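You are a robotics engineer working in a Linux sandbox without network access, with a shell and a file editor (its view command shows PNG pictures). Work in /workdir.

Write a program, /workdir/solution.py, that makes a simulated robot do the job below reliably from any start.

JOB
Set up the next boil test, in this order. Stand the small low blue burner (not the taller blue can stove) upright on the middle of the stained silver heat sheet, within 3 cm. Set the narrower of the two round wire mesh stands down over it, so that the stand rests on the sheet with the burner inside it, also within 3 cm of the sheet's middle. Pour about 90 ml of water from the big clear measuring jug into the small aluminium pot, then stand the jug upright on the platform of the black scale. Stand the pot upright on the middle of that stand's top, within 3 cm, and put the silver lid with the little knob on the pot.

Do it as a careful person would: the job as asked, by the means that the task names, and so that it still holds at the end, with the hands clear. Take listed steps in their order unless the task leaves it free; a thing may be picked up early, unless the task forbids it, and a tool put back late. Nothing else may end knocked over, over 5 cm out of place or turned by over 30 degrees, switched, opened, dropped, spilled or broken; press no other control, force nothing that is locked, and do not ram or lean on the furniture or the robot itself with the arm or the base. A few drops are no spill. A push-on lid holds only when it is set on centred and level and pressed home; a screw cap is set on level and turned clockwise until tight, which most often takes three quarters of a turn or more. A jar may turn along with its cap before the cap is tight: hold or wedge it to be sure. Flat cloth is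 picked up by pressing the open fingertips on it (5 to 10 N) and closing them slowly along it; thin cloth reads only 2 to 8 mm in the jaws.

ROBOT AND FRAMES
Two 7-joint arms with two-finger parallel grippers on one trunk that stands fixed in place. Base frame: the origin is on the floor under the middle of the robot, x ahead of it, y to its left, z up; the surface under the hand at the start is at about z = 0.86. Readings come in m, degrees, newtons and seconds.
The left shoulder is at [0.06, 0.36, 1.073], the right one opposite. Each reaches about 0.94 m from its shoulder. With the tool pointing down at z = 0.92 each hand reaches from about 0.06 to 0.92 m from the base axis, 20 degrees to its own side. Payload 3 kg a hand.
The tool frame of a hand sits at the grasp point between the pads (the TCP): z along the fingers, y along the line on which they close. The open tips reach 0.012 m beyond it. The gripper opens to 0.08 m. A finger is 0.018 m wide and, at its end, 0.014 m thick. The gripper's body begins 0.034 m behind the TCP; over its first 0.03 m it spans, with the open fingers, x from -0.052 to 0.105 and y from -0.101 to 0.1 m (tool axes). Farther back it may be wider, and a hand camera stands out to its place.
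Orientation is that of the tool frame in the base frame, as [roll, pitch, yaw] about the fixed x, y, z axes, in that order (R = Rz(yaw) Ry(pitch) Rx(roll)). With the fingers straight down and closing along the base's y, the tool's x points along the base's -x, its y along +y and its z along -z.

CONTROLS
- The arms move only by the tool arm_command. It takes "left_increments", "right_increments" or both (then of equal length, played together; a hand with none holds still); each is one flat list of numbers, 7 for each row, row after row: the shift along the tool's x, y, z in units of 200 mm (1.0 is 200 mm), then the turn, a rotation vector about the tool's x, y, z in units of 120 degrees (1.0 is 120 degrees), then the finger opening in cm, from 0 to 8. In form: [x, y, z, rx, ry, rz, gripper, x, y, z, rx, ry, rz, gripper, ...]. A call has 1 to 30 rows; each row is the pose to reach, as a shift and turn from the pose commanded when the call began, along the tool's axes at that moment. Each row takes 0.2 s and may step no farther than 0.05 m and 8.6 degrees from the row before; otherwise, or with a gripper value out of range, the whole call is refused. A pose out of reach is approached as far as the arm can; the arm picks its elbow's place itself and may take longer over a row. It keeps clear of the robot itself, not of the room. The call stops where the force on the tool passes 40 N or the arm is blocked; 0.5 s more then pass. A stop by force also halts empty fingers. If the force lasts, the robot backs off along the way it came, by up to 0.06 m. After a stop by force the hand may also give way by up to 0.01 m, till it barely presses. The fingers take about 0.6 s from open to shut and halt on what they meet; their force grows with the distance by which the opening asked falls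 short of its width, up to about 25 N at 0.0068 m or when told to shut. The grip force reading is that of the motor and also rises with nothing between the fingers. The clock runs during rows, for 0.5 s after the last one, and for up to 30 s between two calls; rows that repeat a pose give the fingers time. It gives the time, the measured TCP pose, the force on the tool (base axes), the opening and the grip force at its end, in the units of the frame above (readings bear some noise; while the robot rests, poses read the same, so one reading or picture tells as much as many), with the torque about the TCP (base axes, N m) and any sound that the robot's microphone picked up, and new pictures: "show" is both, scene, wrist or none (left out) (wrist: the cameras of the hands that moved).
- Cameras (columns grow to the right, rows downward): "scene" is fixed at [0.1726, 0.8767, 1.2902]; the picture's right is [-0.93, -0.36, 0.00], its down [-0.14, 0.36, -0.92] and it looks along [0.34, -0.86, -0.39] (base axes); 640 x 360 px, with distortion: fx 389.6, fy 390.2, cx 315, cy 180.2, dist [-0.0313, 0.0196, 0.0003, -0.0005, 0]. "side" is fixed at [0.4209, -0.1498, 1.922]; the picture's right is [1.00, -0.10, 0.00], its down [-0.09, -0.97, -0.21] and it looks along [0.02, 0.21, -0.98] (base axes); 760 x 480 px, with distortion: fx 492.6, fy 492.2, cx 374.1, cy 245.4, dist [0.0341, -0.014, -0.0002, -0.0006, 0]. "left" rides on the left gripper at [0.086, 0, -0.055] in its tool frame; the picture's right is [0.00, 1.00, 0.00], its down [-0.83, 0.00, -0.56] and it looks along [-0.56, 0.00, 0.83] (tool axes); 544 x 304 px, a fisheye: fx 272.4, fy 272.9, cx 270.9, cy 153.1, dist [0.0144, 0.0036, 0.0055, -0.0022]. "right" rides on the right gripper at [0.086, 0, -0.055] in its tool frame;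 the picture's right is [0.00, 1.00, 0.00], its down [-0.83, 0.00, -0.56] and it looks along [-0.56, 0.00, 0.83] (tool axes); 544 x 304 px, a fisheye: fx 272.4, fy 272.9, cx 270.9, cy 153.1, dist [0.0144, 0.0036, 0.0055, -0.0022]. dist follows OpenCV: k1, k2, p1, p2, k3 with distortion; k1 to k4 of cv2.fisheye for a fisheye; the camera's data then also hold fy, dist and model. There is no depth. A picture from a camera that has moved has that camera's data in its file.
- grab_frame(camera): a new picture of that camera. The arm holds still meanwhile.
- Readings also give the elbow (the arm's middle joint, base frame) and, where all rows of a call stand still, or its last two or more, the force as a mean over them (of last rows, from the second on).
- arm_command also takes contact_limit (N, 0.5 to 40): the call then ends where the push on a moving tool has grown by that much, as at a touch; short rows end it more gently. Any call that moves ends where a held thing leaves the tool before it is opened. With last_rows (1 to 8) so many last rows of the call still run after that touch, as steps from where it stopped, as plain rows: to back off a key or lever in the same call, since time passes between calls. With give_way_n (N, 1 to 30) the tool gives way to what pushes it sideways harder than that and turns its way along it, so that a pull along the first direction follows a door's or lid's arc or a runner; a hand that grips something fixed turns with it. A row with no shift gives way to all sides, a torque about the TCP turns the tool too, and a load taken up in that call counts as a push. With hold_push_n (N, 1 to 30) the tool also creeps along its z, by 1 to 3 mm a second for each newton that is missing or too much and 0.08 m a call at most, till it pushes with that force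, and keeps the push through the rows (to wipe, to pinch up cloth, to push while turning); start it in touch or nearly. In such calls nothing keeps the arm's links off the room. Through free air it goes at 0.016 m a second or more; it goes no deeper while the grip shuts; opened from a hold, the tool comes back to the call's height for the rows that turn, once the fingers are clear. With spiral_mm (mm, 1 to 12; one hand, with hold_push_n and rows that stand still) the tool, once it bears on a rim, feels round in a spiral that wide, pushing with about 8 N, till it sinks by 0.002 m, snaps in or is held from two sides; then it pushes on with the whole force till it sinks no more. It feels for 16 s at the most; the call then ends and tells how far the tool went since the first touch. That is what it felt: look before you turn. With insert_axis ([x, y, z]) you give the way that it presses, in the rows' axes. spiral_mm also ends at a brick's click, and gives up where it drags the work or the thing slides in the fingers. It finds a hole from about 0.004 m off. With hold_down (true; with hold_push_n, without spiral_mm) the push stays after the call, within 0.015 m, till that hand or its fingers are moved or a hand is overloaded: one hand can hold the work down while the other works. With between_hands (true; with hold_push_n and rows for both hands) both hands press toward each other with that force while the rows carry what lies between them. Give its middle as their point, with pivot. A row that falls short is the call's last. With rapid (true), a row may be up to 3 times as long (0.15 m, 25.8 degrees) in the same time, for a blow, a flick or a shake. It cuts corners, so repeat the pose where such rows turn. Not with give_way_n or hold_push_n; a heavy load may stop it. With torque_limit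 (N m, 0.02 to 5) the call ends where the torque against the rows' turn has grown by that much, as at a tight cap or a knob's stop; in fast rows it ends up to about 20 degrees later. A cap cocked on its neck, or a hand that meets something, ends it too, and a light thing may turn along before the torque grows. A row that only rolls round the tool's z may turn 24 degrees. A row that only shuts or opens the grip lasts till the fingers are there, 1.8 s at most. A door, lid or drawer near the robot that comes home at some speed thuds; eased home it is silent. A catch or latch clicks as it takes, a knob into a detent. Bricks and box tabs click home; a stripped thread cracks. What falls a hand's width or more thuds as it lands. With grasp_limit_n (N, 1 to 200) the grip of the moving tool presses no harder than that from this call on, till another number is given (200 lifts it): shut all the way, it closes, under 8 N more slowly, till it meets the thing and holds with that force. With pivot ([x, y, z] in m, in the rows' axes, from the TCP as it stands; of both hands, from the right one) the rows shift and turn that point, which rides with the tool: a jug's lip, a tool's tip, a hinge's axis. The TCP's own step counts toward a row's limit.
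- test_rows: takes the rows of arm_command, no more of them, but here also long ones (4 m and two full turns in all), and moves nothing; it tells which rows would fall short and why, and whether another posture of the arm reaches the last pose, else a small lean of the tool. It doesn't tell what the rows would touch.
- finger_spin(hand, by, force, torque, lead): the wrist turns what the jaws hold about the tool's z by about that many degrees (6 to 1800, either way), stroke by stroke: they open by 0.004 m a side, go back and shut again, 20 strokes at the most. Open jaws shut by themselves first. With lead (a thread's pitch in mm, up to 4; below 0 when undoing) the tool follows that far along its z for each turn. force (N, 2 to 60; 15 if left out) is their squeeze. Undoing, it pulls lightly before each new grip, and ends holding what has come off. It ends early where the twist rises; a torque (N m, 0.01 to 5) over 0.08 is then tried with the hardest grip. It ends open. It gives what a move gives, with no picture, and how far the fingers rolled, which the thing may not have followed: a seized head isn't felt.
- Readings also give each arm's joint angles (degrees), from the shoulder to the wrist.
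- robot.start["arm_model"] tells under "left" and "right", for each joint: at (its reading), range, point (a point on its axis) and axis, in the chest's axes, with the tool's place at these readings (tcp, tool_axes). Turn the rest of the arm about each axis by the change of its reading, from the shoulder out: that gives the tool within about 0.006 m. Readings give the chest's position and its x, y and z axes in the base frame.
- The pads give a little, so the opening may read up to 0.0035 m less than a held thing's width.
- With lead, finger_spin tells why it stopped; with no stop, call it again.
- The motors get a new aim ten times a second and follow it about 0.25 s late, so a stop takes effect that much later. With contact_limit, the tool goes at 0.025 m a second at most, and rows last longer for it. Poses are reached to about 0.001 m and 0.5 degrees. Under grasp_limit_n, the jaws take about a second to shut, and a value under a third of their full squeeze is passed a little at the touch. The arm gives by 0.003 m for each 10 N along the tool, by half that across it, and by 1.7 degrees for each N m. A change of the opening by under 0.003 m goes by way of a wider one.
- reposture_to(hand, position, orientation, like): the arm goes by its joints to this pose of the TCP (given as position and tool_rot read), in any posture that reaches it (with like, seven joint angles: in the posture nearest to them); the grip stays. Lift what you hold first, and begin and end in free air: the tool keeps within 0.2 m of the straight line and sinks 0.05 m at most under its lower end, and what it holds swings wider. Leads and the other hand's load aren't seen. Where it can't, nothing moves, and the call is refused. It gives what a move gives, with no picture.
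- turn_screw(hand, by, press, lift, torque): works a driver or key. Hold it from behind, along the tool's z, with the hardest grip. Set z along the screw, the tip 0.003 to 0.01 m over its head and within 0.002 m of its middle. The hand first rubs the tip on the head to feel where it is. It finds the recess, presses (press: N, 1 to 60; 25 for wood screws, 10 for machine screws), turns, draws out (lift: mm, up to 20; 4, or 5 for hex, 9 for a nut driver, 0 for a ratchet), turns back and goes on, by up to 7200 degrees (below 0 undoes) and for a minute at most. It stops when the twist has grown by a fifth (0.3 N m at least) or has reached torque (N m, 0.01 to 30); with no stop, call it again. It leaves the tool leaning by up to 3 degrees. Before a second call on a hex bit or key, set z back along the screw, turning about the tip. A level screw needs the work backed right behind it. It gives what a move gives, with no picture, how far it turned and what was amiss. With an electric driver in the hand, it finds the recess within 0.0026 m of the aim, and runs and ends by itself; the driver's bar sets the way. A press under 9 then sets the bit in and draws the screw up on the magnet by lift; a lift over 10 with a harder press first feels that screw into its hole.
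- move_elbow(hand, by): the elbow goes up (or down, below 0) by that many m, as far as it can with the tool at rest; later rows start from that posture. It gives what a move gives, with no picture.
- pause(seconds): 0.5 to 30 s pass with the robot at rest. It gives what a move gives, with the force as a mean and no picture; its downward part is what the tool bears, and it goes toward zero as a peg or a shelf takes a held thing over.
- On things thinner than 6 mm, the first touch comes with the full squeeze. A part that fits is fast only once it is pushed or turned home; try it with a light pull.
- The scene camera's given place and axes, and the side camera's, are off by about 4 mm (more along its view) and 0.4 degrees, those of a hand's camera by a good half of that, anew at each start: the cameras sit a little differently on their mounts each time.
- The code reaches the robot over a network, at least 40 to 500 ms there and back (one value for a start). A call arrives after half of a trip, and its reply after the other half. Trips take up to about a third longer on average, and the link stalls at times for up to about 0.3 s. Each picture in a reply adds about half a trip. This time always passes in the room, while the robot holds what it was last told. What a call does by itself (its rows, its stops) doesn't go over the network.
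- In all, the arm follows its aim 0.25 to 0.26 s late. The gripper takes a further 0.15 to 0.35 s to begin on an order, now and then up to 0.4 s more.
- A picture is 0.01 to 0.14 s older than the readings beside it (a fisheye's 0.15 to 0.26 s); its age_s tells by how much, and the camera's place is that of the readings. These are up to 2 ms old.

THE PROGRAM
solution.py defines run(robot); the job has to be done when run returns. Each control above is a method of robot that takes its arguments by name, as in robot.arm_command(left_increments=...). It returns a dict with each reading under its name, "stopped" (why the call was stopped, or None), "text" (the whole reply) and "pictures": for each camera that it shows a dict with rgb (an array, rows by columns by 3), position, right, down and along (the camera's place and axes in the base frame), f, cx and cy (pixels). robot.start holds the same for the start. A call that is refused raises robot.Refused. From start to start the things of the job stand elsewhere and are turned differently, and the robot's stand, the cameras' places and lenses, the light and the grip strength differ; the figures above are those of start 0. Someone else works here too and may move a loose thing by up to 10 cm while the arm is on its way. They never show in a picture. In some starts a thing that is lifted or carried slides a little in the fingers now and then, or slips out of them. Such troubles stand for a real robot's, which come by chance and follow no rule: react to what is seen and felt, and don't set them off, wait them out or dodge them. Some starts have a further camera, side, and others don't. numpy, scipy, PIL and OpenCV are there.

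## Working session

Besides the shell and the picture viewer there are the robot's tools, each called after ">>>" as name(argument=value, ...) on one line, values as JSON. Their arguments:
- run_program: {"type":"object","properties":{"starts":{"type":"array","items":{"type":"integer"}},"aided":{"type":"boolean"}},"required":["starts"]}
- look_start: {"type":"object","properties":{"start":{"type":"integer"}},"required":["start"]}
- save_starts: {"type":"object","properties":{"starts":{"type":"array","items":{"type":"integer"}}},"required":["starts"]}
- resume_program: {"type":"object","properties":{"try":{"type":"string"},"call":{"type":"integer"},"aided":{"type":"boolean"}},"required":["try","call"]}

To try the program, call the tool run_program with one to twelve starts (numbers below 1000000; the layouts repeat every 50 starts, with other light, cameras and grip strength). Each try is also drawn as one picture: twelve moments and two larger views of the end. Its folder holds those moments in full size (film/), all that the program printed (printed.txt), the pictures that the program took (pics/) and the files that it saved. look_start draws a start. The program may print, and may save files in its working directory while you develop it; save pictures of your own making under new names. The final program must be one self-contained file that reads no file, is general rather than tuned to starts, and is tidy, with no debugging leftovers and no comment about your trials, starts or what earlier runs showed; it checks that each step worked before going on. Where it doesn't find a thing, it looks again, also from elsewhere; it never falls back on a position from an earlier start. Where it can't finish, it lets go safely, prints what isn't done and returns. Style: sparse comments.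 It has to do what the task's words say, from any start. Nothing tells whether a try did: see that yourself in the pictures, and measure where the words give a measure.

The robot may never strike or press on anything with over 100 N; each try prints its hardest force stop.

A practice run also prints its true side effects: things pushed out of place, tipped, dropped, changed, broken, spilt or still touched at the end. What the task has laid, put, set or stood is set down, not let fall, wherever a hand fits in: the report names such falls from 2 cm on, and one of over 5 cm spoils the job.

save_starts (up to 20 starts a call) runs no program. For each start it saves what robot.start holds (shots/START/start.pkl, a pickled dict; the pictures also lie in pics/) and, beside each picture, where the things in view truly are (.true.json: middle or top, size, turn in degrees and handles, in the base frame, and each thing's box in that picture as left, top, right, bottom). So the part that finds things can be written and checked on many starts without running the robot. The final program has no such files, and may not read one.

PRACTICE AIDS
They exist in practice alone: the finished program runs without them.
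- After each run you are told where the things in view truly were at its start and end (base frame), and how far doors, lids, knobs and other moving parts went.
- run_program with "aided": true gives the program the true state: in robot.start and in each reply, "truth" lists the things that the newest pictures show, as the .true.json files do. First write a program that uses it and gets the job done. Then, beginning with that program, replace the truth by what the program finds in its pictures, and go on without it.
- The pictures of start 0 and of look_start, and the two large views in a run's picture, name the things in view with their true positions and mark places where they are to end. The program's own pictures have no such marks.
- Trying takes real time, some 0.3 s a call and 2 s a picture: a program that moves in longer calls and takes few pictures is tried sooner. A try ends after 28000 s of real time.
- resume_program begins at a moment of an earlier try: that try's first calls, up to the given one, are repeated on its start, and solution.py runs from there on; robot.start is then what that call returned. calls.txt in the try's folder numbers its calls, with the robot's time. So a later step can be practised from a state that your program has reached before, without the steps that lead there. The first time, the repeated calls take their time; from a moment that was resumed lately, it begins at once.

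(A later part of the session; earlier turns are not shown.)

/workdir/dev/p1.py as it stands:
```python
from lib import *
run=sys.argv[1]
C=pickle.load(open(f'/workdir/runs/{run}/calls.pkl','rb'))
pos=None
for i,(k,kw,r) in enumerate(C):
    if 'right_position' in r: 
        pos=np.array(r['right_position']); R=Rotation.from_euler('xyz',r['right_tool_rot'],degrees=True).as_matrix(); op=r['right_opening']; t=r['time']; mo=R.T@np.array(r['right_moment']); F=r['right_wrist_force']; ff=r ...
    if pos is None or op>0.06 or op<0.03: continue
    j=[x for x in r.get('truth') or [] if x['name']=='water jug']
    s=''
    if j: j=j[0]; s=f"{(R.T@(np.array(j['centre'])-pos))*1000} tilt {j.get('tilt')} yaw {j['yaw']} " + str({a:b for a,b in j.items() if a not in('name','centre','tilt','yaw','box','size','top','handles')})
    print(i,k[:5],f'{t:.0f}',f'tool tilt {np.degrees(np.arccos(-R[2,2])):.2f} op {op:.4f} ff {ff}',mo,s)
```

```bash
cd /workdir/dev; for r in 015_start24 015_start22 014_start0 014_start1; do echo $r; python3 p1.py $r | grep -v -E "grab_" | awk '{ if ($2=="arm_c" || n++%4==0) print }' | cut -c1-108 | sed 's/tool tilt/T/; s/yaw.*//; s/arm_c//' | awk '$4>30 || $5>30 || NR%5==1'; done
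```

```text
015_start24
104  194 T 0.28 op 0.0485 ff 36.9 [0.07 0.01 0.04] [-0.44 63.31 42.08] tilt 1 
105  196 T 0.10 op 0.0480 ff 35.1 [0.37 0.01 0.01] [-0.37 61.16 45.7 ] tilt 2 
106 pause 197 T 0.14 op 0.0480 ff 34.5 [ 0.32 -0.    0.01] [-0.26 61.05 45.59] tilt 2 
108  199 T 0.14 op 0.0480 ff 35.3 [ 0.32  0.04 -0.01] [-0.25 60.65 46.09] tilt 2 
109  204 T 0.28 op 0.0480 ff 34.8 [0.36 0.01 0.01] [-0.43 60.56 46.09] tilt 2 
113 pause 297 T 0.20 op 0.0480 ff 34.6 [ 0.29 -0.02  0.02] [ 0.38 60.79 46.5 ] tilt 2 
117  300 T 0.20 op 0.0480 ff 35.1 [ 0.32 -0.    0.02] [-0.04 60.78 46.9 ] tilt 2 
118  307 T 54.20 op 0.0480 ff 34.6 [-0.01 -0.01 -0.04] [-0.09 61.29 46.31] tilt 56 
119  314 T 59.00 op 0.0480 ff 34.6 [-0.07  0.01  0.03] [-0.12 60.73 46.49] tilt 61 
120  315 T 59.00 op 0.0480 ff 34.3 [-0.03 -0.02  0.01] [-0.12 60.64 46.44] tilt 61 
121  322 T 10.10 op 0.0480 ff 34.6 [ 0.22 -0.01  0.02] [ 0.07 61.08 46.92] tilt 12 
122  323 T 0.22 op 0.0480 ff 34.7 [ 0.3  -0.01  0.  ] [-0.29 61.26 46.19] tilt 2 
123  325 T 0.00 op 0.0480 ff 35.0 [ 0.29  0.01 -0.04] [ 0.04 60.41 46.6 ] tilt 2 
127 pause 359 T 0.00 op 0.0480 ff 35.2 [ 0.28 -0.01 -0.  ] [-0.11 60.82 46.9 ] tilt 2 
129  361 T 0.14 op 0.0480 ff 34.7 [ 0.3  -0.03  0.  ] [-0.   60.8  47.01] tilt 2 
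130  368 T 56.50 op 0.0480 ff 34.4 [-0.03  0.    0.03] [-0.31 60.86 47.57] tilt 59 
131  374 T 60.20 op 0.0480 ff 34.6 [-0.04 -0.01 -0.  ] [ 0.29 61.32 47.25] tilt 62 
132  380 T 8.50 op 0.0480 ff 34.6 [0.26 0.01 0.01] [ 0.25 60.46 47.18] tilt 11 
133  382 T 0.36 op 0.0480 ff 35.2 [0.31 0.01 0.  ] [ 0.11 60.86 46.69] tilt 2 
134  384 T 0.20 op 0.0480 ff 35.2 [ 0.26 -0.01  0.  ] [ 0.15 61.14 47.1 ] tilt 2 
139 pause 448 T 0.20 op 0.0480 ff 35.3 [ 0.29 -0.01 -0.  ] [ 0.29 60.44 46.71] tilt 2 
141  450 T 0.20 op 0.0480 ff 35.1 [ 0.29 -0.01  0.03] [-0.04 61.07 47.41] tilt 2 
142  457 T 57.60 op 0.0477 ff 34.7 [-0.04 -0.02 -0.01] [-0.39 60.52 47.03] tilt 60 
143  464 T 61.80 op 0.0477 ff 34.7 [-0.07  0.01 -0.02] [-0.54 60.72 46.96] tilt 64 
144  464 T 61.80 op 0.0477 ff 34.8 [-0.05  0.01  0.  ] [-0.44 60.73 46.93] tilt 64 
145  471 T 10.80 op 0.0480 ff 34.6 [ 0.19  0.01 -0.02] [ 0.05 61.04 47.2 ] tilt 13 
146  473 T 0.45 op 0.0477 ff 34.7 [ 0.26 -0.01  0.  ] [-0.27 60.83 47.38] tilt 3 
147  475 T 0.10 op 0.0477 ff 34.6 [ 0.27  0.02 -0.01] [-0.52 61.01 46.61] tilt 2 
152 pause 539 T 0.10 op 0.0477 ff 34.9 [ 0.26 -0.01  0.02] [-0.16 60.29 46.91] tilt 2 
154  541 T 0.10 op 0.0477 ff 34.4 [ 0.29 -0.    0.01] [-0.74 60.72 47.01] tilt 2 
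155  548 T 59.70 op 0.0477 ff 34.7 [-0.04 -0.02 -0.01] [-0.02 60.78 47.42] tilt 62 
156  554 T 62.60 op 0.0477 ff 34.8 [-0.06 -0.02 -0.  ] [-0.05 60.39 46.9 ] tilt 65 
157  560 T 8.90 op 0.0477 ff 34.9 [ 0.21 -0.01  0.01] [-0.18 60.34 47.44] tilt 11 
158  562 T 0.30 op 0.0477 ff 35.2 [ 0.26 -0.01  0.03] [-0.5  60.08 47.09] tilt 3 
159  564 T 0.10 op 0.0477 ff 35.0 [ 0.26 -0.01 -0.03] [-0.55 60.64 47.49] tilt 3 
164 pause 628 T 0.10 op 0.0477 ff 34.5 [0.27 0.04 0.03] [-0.48 60.77 46.89] tilt 3 
166  632 T 0.28 op 0.0477 ff 34.9 [ 0.23  0.01 -0.  ] [ 0.   60.16 47.41] tilt 3 
169  635 T 0.20 op 0.0477 ff 34.7 [ 0.25 -0.01  0.  ] [-0.11 60.14 47.8 ] tilt 3 
170  637 T 0.22 op 0.0477 ff 35.0 [ 0.29  0.01 -0.01] [-0.03 60.27 47.71] tilt 3 
015_start22
117  225 T 0.36 op 0.0484 ff 26.0 [-0.1  -0.02  0.01] [  0.28 -62.83  42.98] tilt 0 
118  226 T 0.30 op 0.0483 ff 24.8 [-0.3   0.01 -0.02] [ -0.35 -61.36  46.4 ] tilt 2 
119 pause 228 T 0.32 op 0.0483 ff 25.2 [-0.36 -0.01 -0.  ] [ -0.37 -61.34  47.19] tilt 2 
121  230 T 0.22 op 0.0483 ff 24.8 [-0.31 -0.04  0.02] [ -0.32 -61.14  47.19] tilt 2 
122  236 T 0.10 op 0.0479 ff 24.3 [-0.33 -0.01 -0.03] [ -0.45 -60.84  47.9 ] tilt 3 
126 pause 329 T 0.10 op 0.0479 ff 24.2 [-0.33  0.    0.02] [ -0.6  -59.88  47.9 ] tilt 3 
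130  333 T 0.73 op 0.0479 ff 24.3 [-0.33  0.05 -0.  ] [ -0.59 -60.83  47.98] tilt 3 
131  340 T 54.40 op 0.0479 ff 24.1 [ 0.01 -0.01 -0.01] [ -0.48 -61.12  47.94] tilt 57 
132  346 T 59.10 op 0.0479 ff 24.2 [ 0.05  0.   -0.01] [ -0.69 -60.27  48.45] tilt 62 
133  348 T 59.10 op 0.0479 ff 24.8 [ 0.1   0.01 -0.02] [ -0.43 -60.77  47.62] tilt 62 
134  354 T 10.32 op 0.0479 ff 24.2 [-0.25 -0.02  0.01] [ -1.1  -60.63  48.33] tilt 13 
135  356 T 0.85 op 0.0479 ff 24.1 [-0.26  0.02 -0.  ] [ -0.51 -60.37  47.67] tilt 3 
136  358 T 0.63 op 0.0479 ff 25.1 [-0.31  0.02  0.01] [ -0.79 -60.96  48.58] tilt 3 
140 pause 392 T 0.14 op 0.0479 ff 24.2 [-0.28  0.02  0.02] [ -0.39 -61.02  48.51] tilt 3 
142  394 T 0.71 op 0.0479 ff 24.2 [-0.35  0.    0.01] [ -0.52 -61.06  48.49] tilt 3 
143  401 T 56.80 op 0.0479 ff 24.2 [ 0.05 -0.02 -0.03] [ -0.46 -60.77  48.13] tilt 59 
144  408 T 61.90 op 0.0479 ff 24.5 [ 0.08 -0.    0.  ] [ -0.82 -61.26  48.11] tilt 64 
145  410 T 61.90 op 0.0479 ff 24.2 [ 0.07 -0.02  0.01] [ -0.72 -61.24  48.14] tilt 64 
146  416 T 12.82 op 0.0479 ff 23.9 [-0.17 -0.01 -0.01] [ -0.85 -60.14  48.17] tilt 15 
147  418 T 0.73 op 0.0479 ff 24.3 [-0.24 -0.01 -0.03] [ -0.49 -60.88  48.19] tilt 3 
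148  420 T 0.41 op 0.0479 ff 24.5 [-0.25 -0.01 -0.02] [ -1.1  -60.22  47.79] tilt 3 
153 pause 485 T 0.41 op 0.0479 ff 24.0 [-0.29  0.01  0.02] [ -0.52 -60.48  48.69] tilt 3 
155  489 T 0.51 op 0.0479 ff 24.3 [-0.31  0.03 -0.01] [ -1.12 -60.28  48.3 ] tilt 3 
158  492 T 0.64 op 0.0479 ff 24.1 [-0.27  0.01 -0.01] [ -0.6  -60.36  48.48] tilt 3 
159  493 T 0.64 op 0.0479 ff 23.9 [-0.23  0.   -0.01] [ -1.03 -60.68  48.37] tilt 3 
160  494 T 0.58 op 0.0479 ff 24.2 [-0.15  0.07  0.02] [ -0.5  -60.24  47.88] tilt 3 
014_start0
134  252 T 0.40 op 0.0486 ff 24.7 [ 0.04  0.02 -0.02] [ 0.   62.42 42.8 ] tilt 1 
135  254 T 0.36 op 0.0480 ff 23.9 [ 0.35 -0.02 -0.01] [-0.52 61.14 46.81] tilt 2 
136 pause 255 T 0.36 op 0.0481 ff 24.1 [0.36 0.02 0.  ] [-0.4  60.24 46.91] tilt 2 
138  258 T 0.32 op 0.0481 ff 23.8 [0.28 0.02 0.03] [-0.12 60.83 47.61] tilt 2 
139  263 T 0.45 op 0.0478 ff 23.7 [ 0.3  -0.01 -0.01] [-0.04 59.9  50.98] tilt 4 
145  300 T 0.28 op 0.0478 ff 23.6 [ 0.3  -0.01 -0.02] [ 0.34 59.32 50.39] tilt 4 
146  306 T 56.80 op 0.0478 ff 23.5 [-0.03 -0.01  0.01] [-0.37 59.28 50.57] tilt 61 
147  311 T 61.20 op 0.0478 ff 23.7 [-0.09 -0.03 -0.04] [ 0.11 59.56 51.08] tilt 65 
148  314 T 61.20 op 0.0478 ff 23.7 [-0.08  0.01 -0.02] [ 0.09 59.49 51.2 ] tilt 65 
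149  321 T 11.20 op 0.0478 ff 23.8 [ 0.34 -0.02  0.06] [-0.09 59.83 50.24] tilt 15 
150  323 T 0.50 op 0.0478 ff 23.5 [ 0.21 -0.03 -0.02] [-0.3  59.46 50.49] tilt 4 
151  325 T 0.28 op 0.0478 ff 23.1 [0.26 0.   0.03] [-0.18 59.94 50.99] tilt 4 
152 pause 327 T 0.22 op 0.0478 ff 23.2 [0.24 0.   0.03] [-0.13 59.06 50.99] tilt 4 
157  366 T 0.20 op 0.0475 ff 22.8 [ 0.21  0.03 -0.01] [ 0.07 59.92 54.1 ] tilt 4 
160  369 T 0.14 op 0.0475 ff 22.5 [ 0.23  0.   -0.03] [ 0.28 59.66 53.4 ] tilt 4 
161  371 T 0.60 op 0.0475 ff 22.9 [ 0.21  0.03 -0.02] [ 0.72 59.95 53.51] tilt 4 
162  372 T 0.60 op 0.0475 ff 22.7 [0.23 0.   0.01] [ 0.72 59.85 53.61] tilt 4 
163  373 T 0.60 op 0.0475 ff 22.5 [ 0.31 -0.    0.01] [ 0.52 59.83 53.71] tilt 4 
164  376 T 0.45 op 0.0475 ff 22.7 [0.21 0.02 0.  ] [ 0.85 59.79 53.5 ] tilt 4 
165  378 T 0.45 op 0.0475 ff 22.6 [ 0.24 -0.01  0.  ] [-0.18 60.01 53.29] tilt 4 
166 pause 379 T 0.45 op 0.0475 ff 22.4 [ 0.26 -0.03  0.02] [-0.05 59.71 53.39] tilt 4 
168  381 T nan op 0.0475 ff 22.5 [ 0.23 -0.01 -0.01] [ 1.13 59.25 53.9 ] tilt 4 
169  382 T 0.71 op 0.0475 ff 23.2 [ 0.25  0.06 -0.02] [ 0.29 59.47 53.1 ] tilt 4 
170  384 T 0.32 op 0.0475 ff 22.5 [0.26 0.01 0.01] [ 1.03 59.38 53.91] tilt 4 
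171  386 T 0.32 op 0.0475 ff 22.2 [0.27 0.02 0.  ] [ 0.83 59.45 53.81] tilt 4 
172  388 T 0.32 op 0.0475 ff 22.3 [ 0.27 -0.04  0.01] [-0.01 59.88 53.31] tilt 4 
175  392 T 0.32 op 0.0475 ff 22.5 [ 0.22 -0.    0.03] [ 1.05 59.27 53.11] tilt 4 
176  393 T 0.42 op 0.0475 ff 22.1 [ 0.24 -0.    0.01] [ 1.06 59.59 53.4 ] tilt 4 
177  394 T 0.67 op 0.0475 ff 22.3 [ 0.22 -0.    0.01] [ 0.88 58.89 53.62] tilt 4 
178  396 T 0.10 op 0.0475 ff 23.0 [ 0.24  0.03 -0.01] [ 0.93 59.34 54.1 ] tilt 4 
179  398 T 0.10 op 0.0475 ff 22.0 [0.27 0.   0.04] [ 0.32 59.48 53.7 ] tilt 4 
180  400 T 0.10 op 0.0475 ff 22.3 [ 0.26  0.02 -0.01] [ 0.09 59.76 53.9 ] tilt 4 
183  405 T 0.36 op 0.0475 ff 22.7 [0.31 0.01 0.03] [ 0.68 59.4  53.4 ] tilt 4 
184 pause 406 T 0.28 op 0.0475 ff 23.3 [ 0.25  0.   -0.02] [ 0.49 59.39 53.51] tilt 4 
186  409 T 0.50 op 0.0475 ff 22.3 [ 0.24 -0.01  0.  ] [ 0.73 59.65 53.31] tilt 4 
187  410 T 0.22 op 0.0475 ff 22.4 [0.23 0.01 0.01] [-0.06 59.37 53.39] tilt 4 
188  411 T 0.50 op 0.0475 ff 22.5 [0.23 0.   0.  ] [ 0.15 59.2  52.91] tilt 4 
189  413 T 0.41 op 0.0475 ff 22.8 [ 0.26  0.03 -0.03] [ 0.11 58.78 53.3 ] tilt 4 
190  415 T 0.41 op 0.0475 ff 22.5 [0.24 0.   0.01] [ 0.92 59.84 53.3 ] tilt 4 
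191  417 T 0.41 op 0.0475 ff 22.3 [0.24 0.01 0.03] [ 0.38 59.09 53.7 ] tilt 4 
194  421 T 0.41 op 0.0475 ff 22.3 [ 0.26  0.01 -0.03] [ 0.7  58.92 53.9 ] tilt 4 
195  422 T 0.14 op 0.0475 ff 22.3 [ 0.24 -0.01 -0.03] [ 0.17 59.97 53.11] tilt 4 
196  423 T 0.60 op 0.0475 ff 22.6 [ 0.21 -0.    0.01] [ 0.48 59.13 53.81] tilt 4 
197  425 T 0.36 op 0.0475 ff 22.7 [ 0.22 -0.02 -0.03] [ 0.87 59.1  53.91] tilt 4 
198  427 T 0.36 op 0.0475 ff 22.5 [0.26 0.02 0.02] [-0.03 59.12 53.51] tilt 4 
199  429 T 0.36 op 0.0475 ff 22.5 [ 0.26  0.02 -0.01] [ 0.41 59.86 53.21] tilt 4 
202  433 T 0.10 op 0.0475 ff 22.8 [0.22 0.02 0.03] [ 0.11 59.44 53.9 ] tilt 4 
203  434 T 0.60 op 0.0475 ff 22.6 [ 0.23 -0.04 -0.01] [ 0.36 59.51 53.41] tilt 4 
204  435 T 0.60 op 0.0475 ff 22.8 [ 0.24  0.01 -0.01] [ 0.48 59.32 53.21] tilt 4 
205  437 T 0.32 op 0.0475 ff 22.3 [ 0.26 -0.01  0.01] [ 0.68 59.07 53.69] tilt 4 
206  439 T 0.32 op 0.0475 ff 22.4 [ 0.25 -0.01 -0.02] [ 0.5  60.06 53.79] tilt 4 
207  441 T 0.32 op 0.0475 ff 22.0 [ 0.25  0.01 -0.01] [ 0.76 59.38 53.79] tilt 4 
209 pause 445 T 0.32 op 0.0475 ff 22.7 [0.23 0.   0.  ] [ 0.76 59.38 53.59] tilt 4 
210  446 T 0.22 op 0.0475 ff 22.4 [ 0.29 -0.01  0.02] [ 0.99 59.88 54.09] tilt 4 
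213  449 T 0.10 op 0.0475 ff 23.0 [ 0.27 -0.05 -0.01] [ 0.33 59.44 53.5 ] tilt 4 
214  451 T 0.63 op 0.0475 ff 22.1 [0.25 0.01 0.01] [-0.17 59.95 53.29] tilt 4 
215  452 T 0.20 op 0.0475 ff 22.1 [ 0.21  0.02 -0.02] [ 0.64 59.4  53.6 ] tilt 4 
216  453 T 0.20 op 0.0475 ff 22.7 [ 0.26 -0.05  0.01] [ 0.56 59.19 53.4 ] tilt 4 
217  456 T 0.41 op 0.0475 ff 22.5 [0.27 0.02 0.01] [ 0.3  59.89 53.11] tilt 4 
218  458 T 0.41 op 0.0475 ff 22.6 [0.26 0.01 0.  ] [ 0.48 59.01 53.81] tilt 4 
221  461 T 0.41 op 0.0475 ff 22.7 [ 0.26  0.   -0.03] [ 0.53 59.61 53.71] tilt 4 
222  463 T 0.41 op 0.0475 ff 23.2 [ 0.24  0.   -0.01] [-0.02 58.96 53.3 ] tilt 4 
223  464 T 0.41 op 0.0475 ff 23.1 [0.25 0.02 0.  ] [-0.25 59.24 53.7 ] tilt 4 
224  465 T 0.50 op 0.0475 ff 22.5 [ 0.26  0.   -0.01] [ 0.16 59.55 53.69] tilt 4 
225  468 T 0.50 op 0.0475 ff 22.4 [ 0.27 -0.03 -0.04] [ 0.1  59.05 53.89] tilt 4 
226  470 T 0.50 op 0.0475 ff 23.0 [ 0.25 -0.02  0.03] [ 0.67 59.4  54.  ] tilt 4 
229  473 T 0.22 op 0.0475 ff 22.6 [0.25 0.01 0.01] [ 0.07 59.12 53.29] tilt 4 
230  475 T 0.57 op 0.0475 ff 22.3 [0.21 0.01 0.03] [ 0.2  59.69 53.92] tilt 4 
231  476 T 0.32 op 0.0475 ff 22.5 [ 0.26 -0.04  0.  ] [ 0.9  59.87 53.3 ] tilt 4 
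232  477 T 0.50 op 0.0475 ff 22.7 [ 0.27 -0.01  0.  ] [ 0.33 59.79 53.4 ] tilt 4 
233  480 T 0.50 op 0.0475 ff 22.2 [ 0.27 -0.01  0.01] [ 0.09 59.06 53.8 ] tilt 4 
234  482 T 0.50 op 0.0475 ff 22.6 [ 0.23 -0.    0.01] [ 0.52 59.9  53.21] tilt 4 
235 pause 484 T 0.50 op 0.0475 ff 22.4 [ 0.25 -0.01  0.  ] [ 0.82 59.93 53.21] tilt 4 
237  487 T 0.20 op 0.0475 ff 22.4 [ 0.27 -0.02  0.03] [ 0.67 59.87 53.4 ] tilt 4 
240  490 T 0.14 op 0.0475 ff 22.2 [0.25 0.   0.03] [ 0.82 59.29 53.7 ] tilt 4 
241  492 T 0.60 op 0.0475 ff 22.4 [ 0.22 -0.03  0.  ] [ 0.53 59.82 53.31] tilt 4 
242  493 T 0.60 op 0.0475 ff 22.6 [ 0.25 -0.02  0.  ] [ 0.57 59.42 53.21] tilt 4 
243  494 T 0.60 op 0.0475 ff 21.9 [ 0.25  0.03 -0.02] [ 0.63 59.73 54.11] tilt 4 
244  497 T 0.60 op 0.0475 ff 23.1 [0.26 0.04 0.  ] [ 0.57 59.42 53.01] tilt 4 
245  499 T 0.41 op 0.0475 ff 23.0 [ 0.25 -0.02  0.02] [ 0.56 59.33 53.3 ] tilt 4 
248  502 T 0.41 op 0.0475 ff 22.7 [0.24 0.06 0.  ] [ 0.6  59.94 53.4 ] tilt 4 
249  504 T 0.14 op 0.0475 ff 22.4 [0.24 0.   0.01] [ 0.41 59.66 53.21] tilt 4 
250  505 T 0.80 op 0.0475 ff 22.6 [0.26 0.05 0.  ] [ 1.   59.25 53.52] tilt 4 
251  506 T 0.22 op 0.0475 ff 22.6 [ 0.28 -0.01  0.01] [-0.24 59.91 53.7 ] tilt 4 
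252  509 T 0.10 op 0.0475 ff 22.7 [ 0.26 -0.03  0.02] [ 0.08 59.86 53.3 ] tilt 4 
253  511 T 0.14 op 0.0475 ff 21.7 [ 0.24 -0.03 -0.02] [-0.05 59.15 53.3 ] tilt 4 
254 pause 512 T 0.10 op 0.0475 ff 22.9 [ 0.25  0.03 -0.02] [ 0.14 59.16 54.  ] tilt 4 
256  514 T 0.14 op 0.0475 ff 22.4 [ 0.24 -0.02  0.  ] [ 0.46 59.1  53.6 ] tilt 4 
257  516 T 0.30 op 0.0475 ff 22.5 [ 0.25 -0.02 -0.01] [ 0.91 59.91 54.01] tilt 4 
258  517 T 0.30 op 0.0475 ff 22.3 [ 0.24 -0.02 -0.01] [ 0.67 59.19 54.  ] tilt 4 
259  519 T 0.51 op 0.0475 ff 22.2 [ 0.23 -0.02  0.02] [ 0.56 59.15 54.11] tilt 4 
260  521 T 0.61 op 0.0475 ff 22.6 [ 0.28 -0.01 -0.01] [ 0.49 60.06 53.71] tilt 4 
261  523 T 0.61 op 0.0475 ff 22.3 [ 0.21 -0.02 -0.03] [ 0.63 59.67 53.11] tilt 4 
264  528 T 0.14 op 0.0475 ff 22.7 [0.23 0.03 0.03] [ 0.35 59.99 53.8 ] tilt 4 
267  531 T 0.10 op 0.0475 ff 22.7 [0.24 0.01 0.01] [ 0.4 59.5 53.1] tilt 4 
268  533 T 0.60 op 0.0475 ff 22.1 [ 0.27  0.02 -0.02] [-0.13 59.34 53.9 ] tilt 4 
269  534 T 0.60 op 0.0475 ff 22.8 [0.25 0.01 0.01] [ 0.27 59.38 53.81] tilt 4 
270  535 T 0.22 op 0.0475 ff 22.8 [0.23 0.01 0.02] [ 0.51 59.7  53.39] tilt 4 
271  538 T 0.22 op 0.0475 ff 22.4 [ 0.25 -0.01 -0.01] [ 0.61 59.71 53.29] tilt 4 
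272  540 T 0.22 op 0.0475 ff 22.6 [ 0.28  0.02 -0.04] [ 0.25 59.27 53.59] tilt 4 
273 pause 541 T 0.22 op 0.0475 ff 22.2 [ 0.23  0.01 -0.02] [ 0.25 59.27 53.29] tilt 4 
275  543 T 0.22 op 0.0475 ff 22.9 [ 0.22 -0.01  0.02] [ 0.37 59.08 53.49] tilt 4 
276  545 T 0.42 op 0.0475 ff 22.1 [ 0.26 -0.01  0.01] [-0.18 59.44 53.71] tilt 4 
277  546 T 0.41 op 0.0475 ff 22.6 [0.26 0.02 0.  ] [ 0.79 59.1  53.5 ] tilt 4 
278  547 T 0.51 op 0.0475 ff 22.6 [0.24 0.01 0.02] [ 0.4  58.93 53.4 ] tilt 4 
279  550 T 0.51 op 0.0475 ff 23.2 [ 0.23 -0.01 -0.01] [ 0.12 59.8  53.7 ] tilt 4 
280  552 T 0.51 op 0.0475 ff 22.3 [ 0.27  0.02 -0.01] [ 0.6  58.94 53.8 ] tilt 4 
283  555 T 0.22 op 0.0475 ff 22.3 [0.24 0.01 0.02] [ 0.73 59.14 53.21] tilt 4 
284  557 T 0.28 op 0.0475 ff 22.4 [ 0.23 -0.01 -0.04] [ 0.97 59.28 53.9 ] tilt 4 
285  558 T 0.51 op 0.0475 ff 22.2 [ 0.25 -0.05 -0.01] [ 0.05 59.48 54.2 ] tilt 4 
286  559 T 0.51 op 0.0475 ff 22.6 [ 0.25 -0.01 -0.02] [ 0.81 59.95 54.2 ] tilt 4 
287  562 T 0.51 op 0.0475 ff 22.8 [ 0.27  0.   -0.01] [ 0.72 59.84 53.8 ] tilt 4 
288  564 T 0.51 op 0.0475 ff 22.4 [ 0.24  0.02 -0.04] [ 0.74 59.64 53.9 ] tilt 4 
291  569 T 0.45 op 0.0475 ff 22.9 [ 0.3  -0.   -0.04] [ 0.7  59.55 53.89] tilt 4 
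292 pause 570 T 0.45 op 0.0475 ff 23.0 [ 0.26  0.02 -0.03] [ 0.52 59.33 53.29] tilt 4 
294  572 T 0.10 op 0.0475 ff 22.3 [0.27 0.   0.01] [ 0.24 59.26 53.7 ] tilt 4 
< truncated lines 185-251 >
... [ 0.61 59.42 56.71] tilt 4 
384  708 T 0.42 op 0.0468 ff 21.4 [ 0.24  0.01 -0.01] [ 0.31 59.79 57.29] tilt 4 
385  710 T 0.42 op 0.0468 ff 21.1 [ 0.26 -0.01  0.01] [ 0.46 59.3  56.99] tilt 4 
386  711 T 0.67 op 0.0468 ff 21.0 [0.24 0.   0.  ] [ 1.19 59.6  56.63] tilt 4 
387  714 T 0.58 op 0.0468 ff 21.3 [ 0.27  0.02 -0.01] [ 0.71 59.24 57.42] tilt 4 
388  716 T 0.58 op 0.0468 ff 21.2 [ 0.26  0.01 -0.02] [ 0.53 59.13 56.92] tilt 4 
391  719 T 0.10 op 0.0468 ff 21.4 [0.23 0.02 0.  ] [ 0.4  59.67 56.7 ] tilt 4 
392  720 T 0.20 op 0.0468 ff 21.1 [ 0.26  0.02 -0.01] [ 1.29 59.87 56.7 ] tilt 4 
393  722 T 0.80 op 0.0468 ff 21.3 [0.28 0.   0.  ] [ 0.96 58.99 57.62] tilt 4 
394  723 T 0.51 op 0.0468 ff 21.3 [ 0.25 -0.01  0.01] [ 0.03 59.28 56.71] tilt 4 
395  726 T 0.51 op 0.0468 ff 21.1 [0.25 0.04 0.02] [ 0.68 59.84 56.81] tilt 4 
396  728 T 0.51 op 0.0468 ff 21.5 [ 0.23  0.02 -0.04] [ 0.8  59.65 56.61] tilt 4 
399  732 T 0.10 op 0.0468 ff 21.3 [0.26 0.01 0.04] [ 0.59 59.89 56.6 ] tilt 4 
400 pause 734 T 0.10 op 0.0468 ff 21.4 [ 0.27  0.01 -0.02] [ 0.59 59.89 56.7 ] tilt 4 
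402  736 T 0.10 op 0.0468 ff 20.7 [ 0.27 -0.01  0.04] [ 0.88 60.   56.4 ] tilt 4 
403  737 T 0.60 op 0.0468 ff 21.6 [ 0.26  0.   -0.03] [ 0.88 59.96 57.21] tilt 4 
404  738 T 0.50 op 0.0468 ff 21.5 [0.29 0.01 0.03] [ 0.79 59.84 57.01] tilt 4 
405  740 T 0.28 op 0.0468 ff 20.8 [ 0.28  0.01 -0.03] [ 1.18 59.76 56.41] tilt 4 
406  742 T 0.28 op 0.0468 ff 21.4 [ 0.28 -0.01  0.03] [ 0.95 60.04 56.71] tilt 4 
407  744 T 0.28 op 0.0468 ff 21.4 [0.26 0.01 0.02] [ 0.16 59.87 57.11] tilt 4 
410  748 T 0.28 op 0.0468 ff 21.2 [ 0.21 -0.03  0.01] [ 0.08 59.66 57.31] tilt 4 
411  749 T 0.28 op 0.0468 ff 21.6 [ 0.24  0.05 -0.02] [ 1.1  59.85 56.6 ] tilt 4 
412  750 T 0.41 op 0.0468 ff 21.4 [ 0.24 -0.01  0.01] [ 0.41 59.7  57.1 ] tilt 4 
413  752 T 0.51 op 0.0468 ff 21.8 [0.23 0.03 0.01] [ 0.77 60.05 57.3 ] tilt 4 
414  754 T 0.51 op 0.0468 ff 21.4 [0.24 0.02 0.01] [ 0.05 59.17 57.1 ] tilt 4 
415  756 T 0.51 op 0.0468 ff 21.8 [ 0.24 -0.01 -0.01] [ 0.47 59.11 56.4 ] tilt 4 
418  760 T 0.14 op 0.0468 ff 21.7 [ 0.25 -0.02  0.03] [ 0.82 59.32 56.41] tilt 4 
419  761 T 0.22 op 0.0468 ff 21.7 [ 0.26 -0.02  0.  ] [ 0.24 59.16 57.4 ] tilt 4 
420  762 T 0.80 op 0.0468 ff 22.0 [0.27 0.03 0.  ] [ 0.54 59.34 57.11] tilt 4 
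421  764 T 0.42 op 0.0468 ff 21.7 [ 0.23 -0.02 -0.01] [ 0.97 59.23 56.8 ] tilt 4 
422  766 T 0.42 op 0.0468 ff 21.5 [ 0.21 -0.03 -0.03] [ 0.89 59.02 56.7 ] tilt 4 
423  768 T 0.42 op 0.0468 ff 21.7 [ 0.25 -0.01 -0.01] [ 1.12 59.85 56.69] tilt 4 
425 pause 772 T 0.42 op 0.0468 ff 21.8 [ 0.29 -0.01  0.  ] [ 1.11 59.95 56.59] tilt 4 
426  773 T 0.14 op 0.0468 ff 21.3 [ 0.26 -0.03 -0.01] [ 0.2  59.73 56.3 ] tilt 4 
429  777 T 0.22 op 0.0468 ff 21.9 [ 0.24  0.01 -0.01] [ 0.83 59.52 57.3 ] tilt 4 
430  778 T 0.30 op 0.0468 ff 20.9 [ 0.26 -0.02 -0.02] [ 0.21 59.57 57.2 ] tilt 4 
431  779 T 0.30 op 0.0468 ff 20.8 [0.27 0.   0.01] [ 0.69 59.81 56.9 ] tilt 4 
432  781 T 0.41 op 0.0468 ff 21.7 [ 0.24 -0.02  0.06] [ 0.59 59.81 56.91] tilt 4 
433  783 T 0.41 op 0.0468 ff 21.7 [0.26 0.01 0.  ] [ 0.29 59.79 56.61] tilt 4 
434  785 T 0.41 op 0.0468 ff 21.1 [ 0.23 -0.02  0.01] [ 1.19 59.77 57.01] tilt 4 
437  789 T 0.41 op 0.0468 ff 21.1 [ 0.22 -0.01 -0.01] [ 1.   59.65 56.51] tilt 4 
438  790 T 0.41 op 0.0468 ff 21.5 [ 0.22 -0.03  0.  ] [ 0.33 59.29 57.11] tilt 4 
439  791 T 0.20 op 0.0468 ff 21.4 [ 0.26 -0.01  0.  ] [ 0.3  59.86 56.49] tilt 4 
440  793 T 0.40 op 0.0468 ff 21.5 [ 0.28  0.02 -0.02] [ 0.6  59.71 56.51] tilt 4 
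441  795 T 0.40 op 0.0468 ff 21.1 [ 0.25  0.03 -0.01] [ 1.04 59.26 56.41] tilt 4 
442  797 T 0.40 op 0.0468 ff 20.8 [ 0.24 -0.02  0.02] [ 0.18 59.89 56.7 ] tilt 4 
445  801 T 0.40 op 0.0468 ff 21.4 [ 0.28 -0.   -0.02] [ 0.39 59.81 56.4 ] tilt 4 
446  802 T 0.40 op 0.0468 ff 21.4 [0.24 0.01 0.01] [ 0.52 59.51 56.51] tilt 4 
447  803 T 0.40 op 0.0468 ff 21.1 [0.24 0.03 0.04] [ 0.16 58.98 57.  ] tilt 4 
448  805 T 0.40 op 0.0468 ff 20.9 [0.28 0.02 0.  ] [ 0.38 59.91 56.5 ] tilt 4 
449  807 T 0.40 op 0.0468 ff 21.6 [0.26 0.   0.01] [ 0.5  59.71 56.6 ] tilt 4 
450  809 T 0.40 op 0.0468 ff 21.3 [ 0.23 -0.05 -0.01] [ 0.67 58.93 57.01] tilt 4 
451 pause 811 T 0.40 op 0.0468 ff 21.5 [ 0.26 -0.02  0.  ] [ 0.77 58.94 56.91] tilt 4 
453  814 T 0.41 op 0.0468 ff 21.4 [0.24 0.01 0.03] [ 1.06 59.09 57.29] tilt 4 
456  818 T 0.10 op 0.0468 ff 21.0 [ 0.24 -0.02  0.01] [ 0.41 59.37 57.  ] tilt 4 
457  819 T 0.60 op 0.0468 ff 21.6 [ 0.25  0.   -0.02] [ 0.81 59.56 57.01] tilt 4 
458  820 T 0.60 op 0.0468 ff 21.3 [0.27 0.02 0.  ] [ 0.28 59.92 57.01] tilt 4 
459  822 T 0.32 op 0.0468 ff 20.9 [ 0.24 -0.03 -0.01] [ 0.37 59.17 56.29] tilt 4 
460  824 T 0.32 op 0.0468 ff 21.7 [ 0.26 -0.02  0.  ] [ 0.12 59.66 57.19] tilt 4 
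461  826 T 0.32 op 0.0468 ff 20.8 [ 0.23  0.01 -0.01] [ 0.59 60.09 56.39] tilt 4 
464  829 T 0.36 op 0.0468 ff 21.8 [ 0.25  0.01 -0.03] [ 0.8  60.02 56.89] tilt 4 
465  831 T 0.50 op 0.0468 ff 21.3 [ 0.24  0.02 -0.02] [ 0.53 59.02 57.31] tilt 4 
466  832 T 0.50 op 0.0468 ff 21.6 [ 0.3   0.03 -0.02] [ 0.41 59.31 57.12] tilt 4 
467  833 T 0.41 op 0.0468 ff 21.3 [ 0.24  0.02 -0.02] [ 0.85 59.24 56.9 ] tilt 4 
468  836 T 0.41 op 0.0468 ff 21.4 [ 0.27 -0.01 -0.02] [ 0.27 60.1  56.8 ] tilt 4 
469  838 T 0.41 op 0.0468 ff 21.3 [ 0.24 -0.04  0.02] [ 0.06 59.07 57.  ] tilt 4 
470 pause 839 T 0.41 op 0.0468 ff 21.5 [0.25 0.03 0.03] [-0.02 59.97 56.8 ] tilt 4 
472  841 T 0.10 op 0.0468 ff 20.9 [ 0.22 -0.03  0.01] [ 0.89 59.82 56.2 ] tilt 4 
473  843 T 0.22 op 0.0468 ff 21.5 [ 0.26 -0.02  0.05] [ 0.96 60.04 56.51] tilt 4 
474  844 T 0.80 op 0.0468 ff 21.3 [ 0.26 -0.02 -0.04] [ 0.11 59.62 56.71] tilt 4 
475  846 T 0.50 op 0.0468 ff 21.9 [ 0.24 -0.   -0.01] [ 0.28 59.14 56.99] tilt 4 
476  848 T 0.50 op 0.0468 ff 20.9 [0.25 0.04 0.  ] [ 0.83 59.79 56.89] tilt 4 
477  850 T 0.50 op 0.0468 ff 21.0 [0.26 0.02 0.02] [ 0.73 59.88 56.29] tilt 4 
480  855 T 0.10 op 0.0468 ff 21.1 [ 0.24 -0.02 -0.01] [ 1.12 59.53 56.9 ] tilt 4 
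483  858 T 0.10 op 0.0468 ff 20.8 [ 0.25  0.   -0.01] [ 0.39 59.87 56.7 ] tilt 4 
484  860 T 0.61 op 0.0468 ff 21.3 [ 0.25 -0.01  0.01] [ 1.16 58.99 56.52] tilt 4 
485  861 T 0.51 op 0.0468 ff 21.4 [ 0.24  0.   -0.01] [ 0.12 59.39 56.41] tilt 4 
486  862 T 0.32 op 0.0468 ff 21.5 [0.25 0.01 0.02] [ 0.2  59.85 56.9 ] tilt 4 
487  865 T 0.32 op 0.0468 ff 22.3 [ 0.27  0.01 -0.02] [-0.05 59.23 57.2 ] tilt 4 
488  867 T 0.32 op 0.0468 ff 20.8 [ 0.23 -0.02  0.03] [ 0.98 60.12 56.7 ] tilt 4 
489 pause 868 T 0.32 op 0.0468 ff 21.7 [ 0.29  0.01 -0.01] [ 0.89 60.11 56.6 ] tilt 4 
491  870 T 0.32 op 0.0468 ff 20.7 [ 0.24 -0.02 -0.03] [ 0.41 59.77 57.2 ] tilt 4 
492  872 T 0.10 op 0.0468 ff 21.4 [0.23 0.04 0.  ] [ 0.78 59.73 56.7 ] tilt 4 
493  873 T 0.60 op 0.0468 ff 21.3 [ 0.19 -0.   -0.01] [ 0.33 59.33 57.01] tilt 4 
494  874 T 0.71 op 0.0468 ff 21.2 [ 0.24  0.02 -0.01] [ 0.23 59.49 56.31] tilt 4 
495  877 T 0.71 op 0.0468 ff 21.2 [ 0.26 -0.02  0.01] [ 0.28 59.89 57.31] tilt 4 
496  879 T 0.71 op 0.0468 ff 21.2 [ 0.26 -0.03 -0.02] [ 1.04 59.35 57.02] tilt 4 
499  882 T 0.32 op 0.0468 ff 21.2 [ 0.21 -0.01 -0.01] [ 0.39 59.81 57.  ] tilt 4 
500  884 T 0.32 op 0.0468 ff 21.7 [ 0.2   0.02 -0.03] [ 0.2  59.69 57.3 ] tilt 4 
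501  885 T 0.41 op 0.0468 ff 21.5 [0.25 0.02 0.06] [ 0.66 59.19 57.1 ] tilt 4 
502  886 T 0.22 op 0.0468 ff 21.4 [0.26 0.   0.01] [ 0.71 59.41 56.71] tilt 4 
503  889 T 0.32 op 0.0468 ff 22.1 [ 0.25  0.05 -0.03] [ 0.05 59.06 57.1 ] tilt 4 
504  891 T 0.32 op 0.0468 ff 21.4 [ 0.25 -0.02 -0.03] [ 0.79 59.72 56.91] tilt 4 
507  896 T 0.28 op 0.0468 ff 21.7 [0.26 0.01 0.03] [ 0.25 59.23 56.59] tilt 4 
508 pause 897 T 0.22 op 0.0468 ff 21.1 [ 0.26 -0.01 -0.02] [ 0.25 59.24 56.59] tilt 4 
510  899 T 0.10 op 0.0468 ff 21.4 [ 0.26  0.   -0.  ] [ 0.3  59.75 56.5 ] tilt 4 
511  900 T 0.41 op 0.0468 ff 21.2 [ 0.22 -0.   -0.01] [ 0.39 59.71 56.61] tilt 4 
512  903 T 0.41 op 0.0468 ff 21.6 [0.25 0.03 0.04] [ 0.4  59.6  57.01] tilt 4 
513  905 T 0.41 op 0.0468 ff 21.6 [ 0.23 -0.01  0.02] [ 0.83 59.33 57.11] tilt 4 
516  908 T 0.41 op 0.0468 ff 21.1 [0.28 0.01 0.  ] [ 0.29 59.69 57.21] tilt 4 
517  910 T 0.41 op 0.0468 ff 21.2 [ 0.24 -0.01  0.01] [ 0.53 59.31 57.11] tilt 4 
518  911 T 0.22 op 0.0468 ff 20.7 [ 0.26 -0.04 -0.01] [ 0.44 59.36 57.09] tilt 4 
519  912 T 0.67 op 0.0468 ff 21.4 [ 0.23 -0.03 -0.01] [ 0.31 59.82 56.89] tilt 4 
520  915 T 0.58 op 0.0468 ff 21.4 [0.23 0.   0.  ] [ 0.25 59.4  56.69] tilt 4 
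521  917 T 0.54 op 0.0468 ff 21.2 [0.3  0.04 0.  ] [ 0.73 59.54 57.3 ] tilt 4 
524  920 T 0.22 op 0.0468 ff 21.3 [ 0.21 -0.    0.02] [-0.08 59.55 57.1 ] tilt 4 
525  922 T 0.32 op 0.0468 ff 21.1 [ 0.22 -0.02 -0.03] [ 0.41 59.7  56.3 ] tilt 4 
526  923 T 0.32 op 0.0468 ff 21.3 [ 0.28  0.01 -0.01] [ 0.37 58.99 57.3 ] tilt 4 
527  924 T 0.72 op 0.0468 ff 21.1 [0.28 0.   0.02] [ 0.5  59.59 56.73] tilt 4 
528  927 T 0.72 op 0.0468 ff 21.7 [ 0.21 -0.01  0.01] [ 0.82 59.41 56.73] tilt 4 
529  929 T 0.72 op 0.0468 ff 20.7 [0.23 0.03 0.  ] [ 0.41 59.37 57.32] tilt 4 
531 pause 932 T 0.72 op 0.0468 ff 21.2 [ 0.25 -0.02  0.04] [ 0.42 59.38 57.12] tilt 4 
532  934 T 0.51 op 0.0468 ff 21.4 [ 0.28  0.01 -0.02] [ 0.22 59.41 57.  ] tilt 4 
535  937 T 0.10 op 0.0468 ff 21.5 [ 0.24 -0.01  0.01] [ 0.39 59.67 57.3 ] tilt 4 
536  938 T 0.60 op 0.0468 ff 21.2 [0.19 0.07 0.  ] [ 0.81 59.65 57.11] tilt 4 
537  940 T 0.60 op 0.0468 ff 21.8 [ 0.25 -0.01 -0.02] [ 0.54 59.32 57.01] tilt 4 
538  942 T 0.70 op 0.0468 ff 21.2 [0.27 0.02 0.02] [ 0.41 59.62 56.71] tilt 4 
539  944 T 0.60 op 0.0468 ff 21.3 [ 0.24 -0.01 -0.03] [ 0.84 59.16 57.51] tilt 4 
542  948 T 0.36 op 0.0468 ff 21.1 [ 0.24  0.   -0.03] [ 0.82 59.24 57.31] tilt 4 
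543  949 T 0.42 op 0.0468 ff 21.0 [ 0.22 -0.01  0.02] [ 0.8  59.93 56.89] tilt 4 
544  950 T 0.42 op 0.0468 ff 21.2 [0.26 0.   0.  ] [ 1.06 59.35 56.4 ] tilt 4 
545  952 T 0.67 op 0.0468 ff 21.3 [ 0.27  0.03 -0.02] [ 0.8  59.55 56.92] tilt 4 
546  954 T 0.67 op 0.0468 ff 21.3 [ 0.27 -0.01  0.01] [-0.12 59.58 57.31] tilt 4 
547  956 T 0.67 op 0.0468 ff 21.7 [ 0.22 -0.01  0.01] [-0.03 59.79 56.72] tilt 4 
550  959 T 0.10 op 0.0468 ff 21.1 [ 0.23  0.   -0.01] [ 0.64 59.29 57.3 ] tilt 4 
551  961 T 0.30 op 0.0468 ff 21.4 [0.26 0.01 0.02] [ 0.17 58.87 57.3 ] tilt 4 
552  963 T 0.30 op 0.0468 ff 20.8 [ 0.26 -0.01  0.  ] [ 0.74 59.23 57.2 ] tilt 4 
553  965 T 0.30 op 0.0468 ff 21.0 [0.25 0.   0.01] [ 0.39 59.8  56.9 ] tilt 4 
554 pause 967 T 0.30 op 0.0468 ff 21.3 [ 0.27 -0.01  0.  ] [ 0.29 59.79 56.7 ] tilt 4 
556  970 T 0.36 op 0.0468 ff 21.1 [ 0.26  0.01 -0.  ] [ 0.12 59.72 56.69] tilt 4 
559  973 T 0.22 op 0.0468 ff 21.1 [ 0.25  0.01 -0.01] [ 0.02 59.54 56.7 ] tilt 4 
560  975 T 0.32 op 0.0468 ff 21.8 [0.24 0.02 0.02] [ 0.63 59.51 56.8 ] tilt 4 
561  976 T 0.32 op 0.0468 ff 21.6 [0.24 0.02 0.02] [ 0.62 59.61 56.6 ] tilt 4 
562  977 T 0.78 op 0.0468 ff 21.2 [ 0.26 -0.01  0.02] [ 0.42 59.12 57.03] tilt 4 
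563  980 T 0.78 op 0.0468 ff 21.7 [ 0.23  0.   -0.01] [ 0.58 59.55 56.43] tilt 4 
564  982 T 0.78 op 0.0468 ff 21.9 [ 0.22  0.01 -0.05] [ 0.56 59.64 57.23] tilt 4 
567  985 T 0.22 op 0.0468 ff 21.4 [ 0.28  0.01 -0.02] [ 0.28 59.76 56.51] tilt 4 
568  987 T 0.32 op 0.0468 ff 21.4 [ 0.25 -0.01 -0.02] [ 0.21 59.68 56.7 ] tilt 4 
569  988 T 0.32 op 0.0468 ff 21.4 [ 0.26  0.02 -0.02] [ 0.8  59.83 56.7 ] tilt 4 
570  989 T 0.50 op 0.0468 ff 21.2 [ 0.24 -0.02  0.01] [-0.01 59.78 57.  ] tilt 4 
571  992 T 0.50 op 0.0468 ff 21.6 [ 0.24 -0.01  0.  ] [-0.08 59.47 57.  ] tilt 4 
572  994 T 0.50 op 0.0468 ff 21.0 [ 0.24 -0.01  0.04] [ 0.77 58.95 57.21] tilt 4 
573 pause 995 T 0.50 op 0.0468 ff 20.8 [ 0.25  0.02 -0.02] [ 0.69 59.74 57.21] tilt 4 
575  997 T 0.32 op 0.0468 ff 21.3 [ 0.25 -0.01 -0.02] [ 0.53 59.31 56.61] tilt 4 
576  998 T 0.22 op 0.0468 ff 21.3 [ 0.25  0.02 -0.01] [ 0.34 59.08 56.5 ] tilt 4 
577  1000 T 0.36 op 0.0468 ff 20.8 [ 0.22 -0.   -0.03] [ 0.72 59.72 57.09] tilt 4 
578  1001 T 0.67 op 0.0468 ff 21.3 [0.27 0.02 0.01] [ 0.35 60.29 56.62] tilt 4 
579  1004 T 0.67 op 0.0468 ff 21.2 [ 0.23 -0.01  0.03] [ 0.5  59.59 56.92] tilt 4 
580  1006 T 0.67 op 0.0468 ff 20.8 [0.25 0.02 0.  ] [ 0.04 59.15 57.11] tilt 4 
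014_start1
132  272 T 0.10 op 0.0485 ff 29.6 [-0.07 -0.02 -0.  ] [ -0.11 -62.42  42.69] tilt 1 
133  273 T 0.10 op 0.0479 ff 28.8 [-0.31  0.    0.  ] [ -0.24 -60.72  46.19] tilt 1 
134 pause 275 T 0.10 op 0.0479 ff 28.0 [-0.32 -0.01 -0.02] [ -0.24 -60.95  45.69] tilt 1 
136  279 T 0.22 op 0.0479 ff 28.1 [-0.32  0.01  0.03] [ -0.11 -61.63  46.71] tilt 1 
142  316 T 0.28 op 0.0478 ff 28.5 [-0.31  0.01 -0.01] [ -0.01 -60.92  47.29] tilt 2 
143  323 T 57.10 op 0.0478 ff 28.4 [ 0.06 -0.01  0.  ] [ -0.17 -61.29  47.38] tilt 59 
144  328 T 61.00 op 0.0478 ff 28.3 [ 0.08 -0.   -0.01] [ -0.17 -60.76  46.94] tilt 63 
145  332 T 61.00 op 0.0478 ff 28.5 [ 0.08  0.05 -0.01] [  0.37 -61.14  46.88] tilt 63 
146  339 T 10.80 op 0.0478 ff 28.4 [-0.23 -0.03  0.04] [ -0.12 -61.12  46.37] tilt 13 
147  340 T 0.45 op 0.0478 ff 28.3 [-0.31 -0.   -0.03] [  0.31 -60.59  46.38] tilt 2 
148  343 T 0.32 op 0.0478 ff 28.0 [-0.27  0.04 -0.01] [  0.34 -61.63  47.18] tilt 2 
149 pause 344 T 0.32 op 0.0478 ff 27.9 [-0.3   0.02 -0.  ] [  0.25 -60.93  46.38] tilt 2 
154  380 T 0.32 op 0.0478 ff 28.2 [-0.29 -0.01  0.04] [  0.33 -60.83  47.28] tilt 2 
155  387 T 58.80 op 0.0478 ff 28.4 [ 0.03 -0.01  0.  ] [  0.3  -60.49  47.03] tilt 61 
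156  392 T 62.30 op 0.0478 ff 28.6 [ 0.07 -0.    0.02] [ -0.46 -61.05  46.56] tilt 64 
157  395 T 62.30 op 0.0478 ff 28.6 [ 0.07  0.   -0.01] [ -0.58 -60.64  47.35] tilt 64 
158  402 T 8.60 op 0.0476 ff 27.9 [-0.24 -0.02 -0.03] [ -0.16 -59.9   50.81] tilt 12 
159  404 T 0.50 op 0.0476 ff 27.5 [-0.23  0.02 -0.01] [  0.74 -59.74  50.68] tilt 4 
160  406 T 0.41 op 0.0476 ff 27.0 [-0.25  0.02 -0.01] [ -0.03 -60.13  51.2 ] tilt 4 
163 pause 410 T 0.41 op 0.0476 ff 27.4 [-0.27  0.03  0.02] [  0.11 -60.33  51.  ] tilt 4 
166  444 T 0.22 op 0.0476 ff 27.4 [-0.27  0.04 -0.  ] [  0.82 -59.45  50.91] tilt 3 
169  448 T 0.22 op 0.0476 ff 27.1 [-0.26  0.01  0.02] [  0.42 -59.49  50.71] tilt 3 
170  450 T 0.36 op 0.0476 ff 26.8 [-0.24  0.01 -0.02] [  0.14 -60.17  51.19] tilt 4 
171  451 T 0.36 op 0.0476 ff 27.9 [-0.26  0.01  0.  ] [  0.37 -59.81  51.59] tilt 4 
172  453 T 0.20 op 0.0476 ff 27.8 [-0.23 -0.01  0.01] [  0.3  -59.78  51.29] tilt 4 
173  455 T 0.20 op 0.0476 ff 27.6 [-0.28 -0.    0.02] [  0.09 -59.7   51.19] tilt 4 
174  458 T 0.20 op 0.0476 ff 27.4 [-0.25 -0.01 -0.  ] [ -0.07 -60.21  50.69] tilt 4 
177  461 T 0.36 op 0.0476 ff 27.1 [-0.24  0.01 -0.01] [  0.39 -59.54  50.99] tilt 4 
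178  463 T 0.10 op 0.0476 ff 27.7 [-0.25 -0.    0.03] [  0.54 -59.97  50.9 ] tilt 4 
179  464 T 0.10 op 0.0476 ff 27.6 [-0.27 -0.04 -0.  ] [  0.72 -59.76  50.9 ] tilt 4 
180  466 T 0.36 op 0.0476 ff 27.5 [-0.27  0.05  0.  ] [ -0.06 -59.53  51.09] tilt 4 
181  469 T 0.30 op 0.0476 ff 27.4 [-0.17  0.06  0.  ] [  0.58 -59.8   51.3 ] tilt 4 /workdir/dev/p1.py:12: RuntimeWarning: invalid value encountered in arccos
  print(i,k[:5],f'{t:.0f}',f'tool tilt {np.degrees(np.arccos(-R[2,2])):.2f} op {op:.4f} ff {ff}',mo,s)
```

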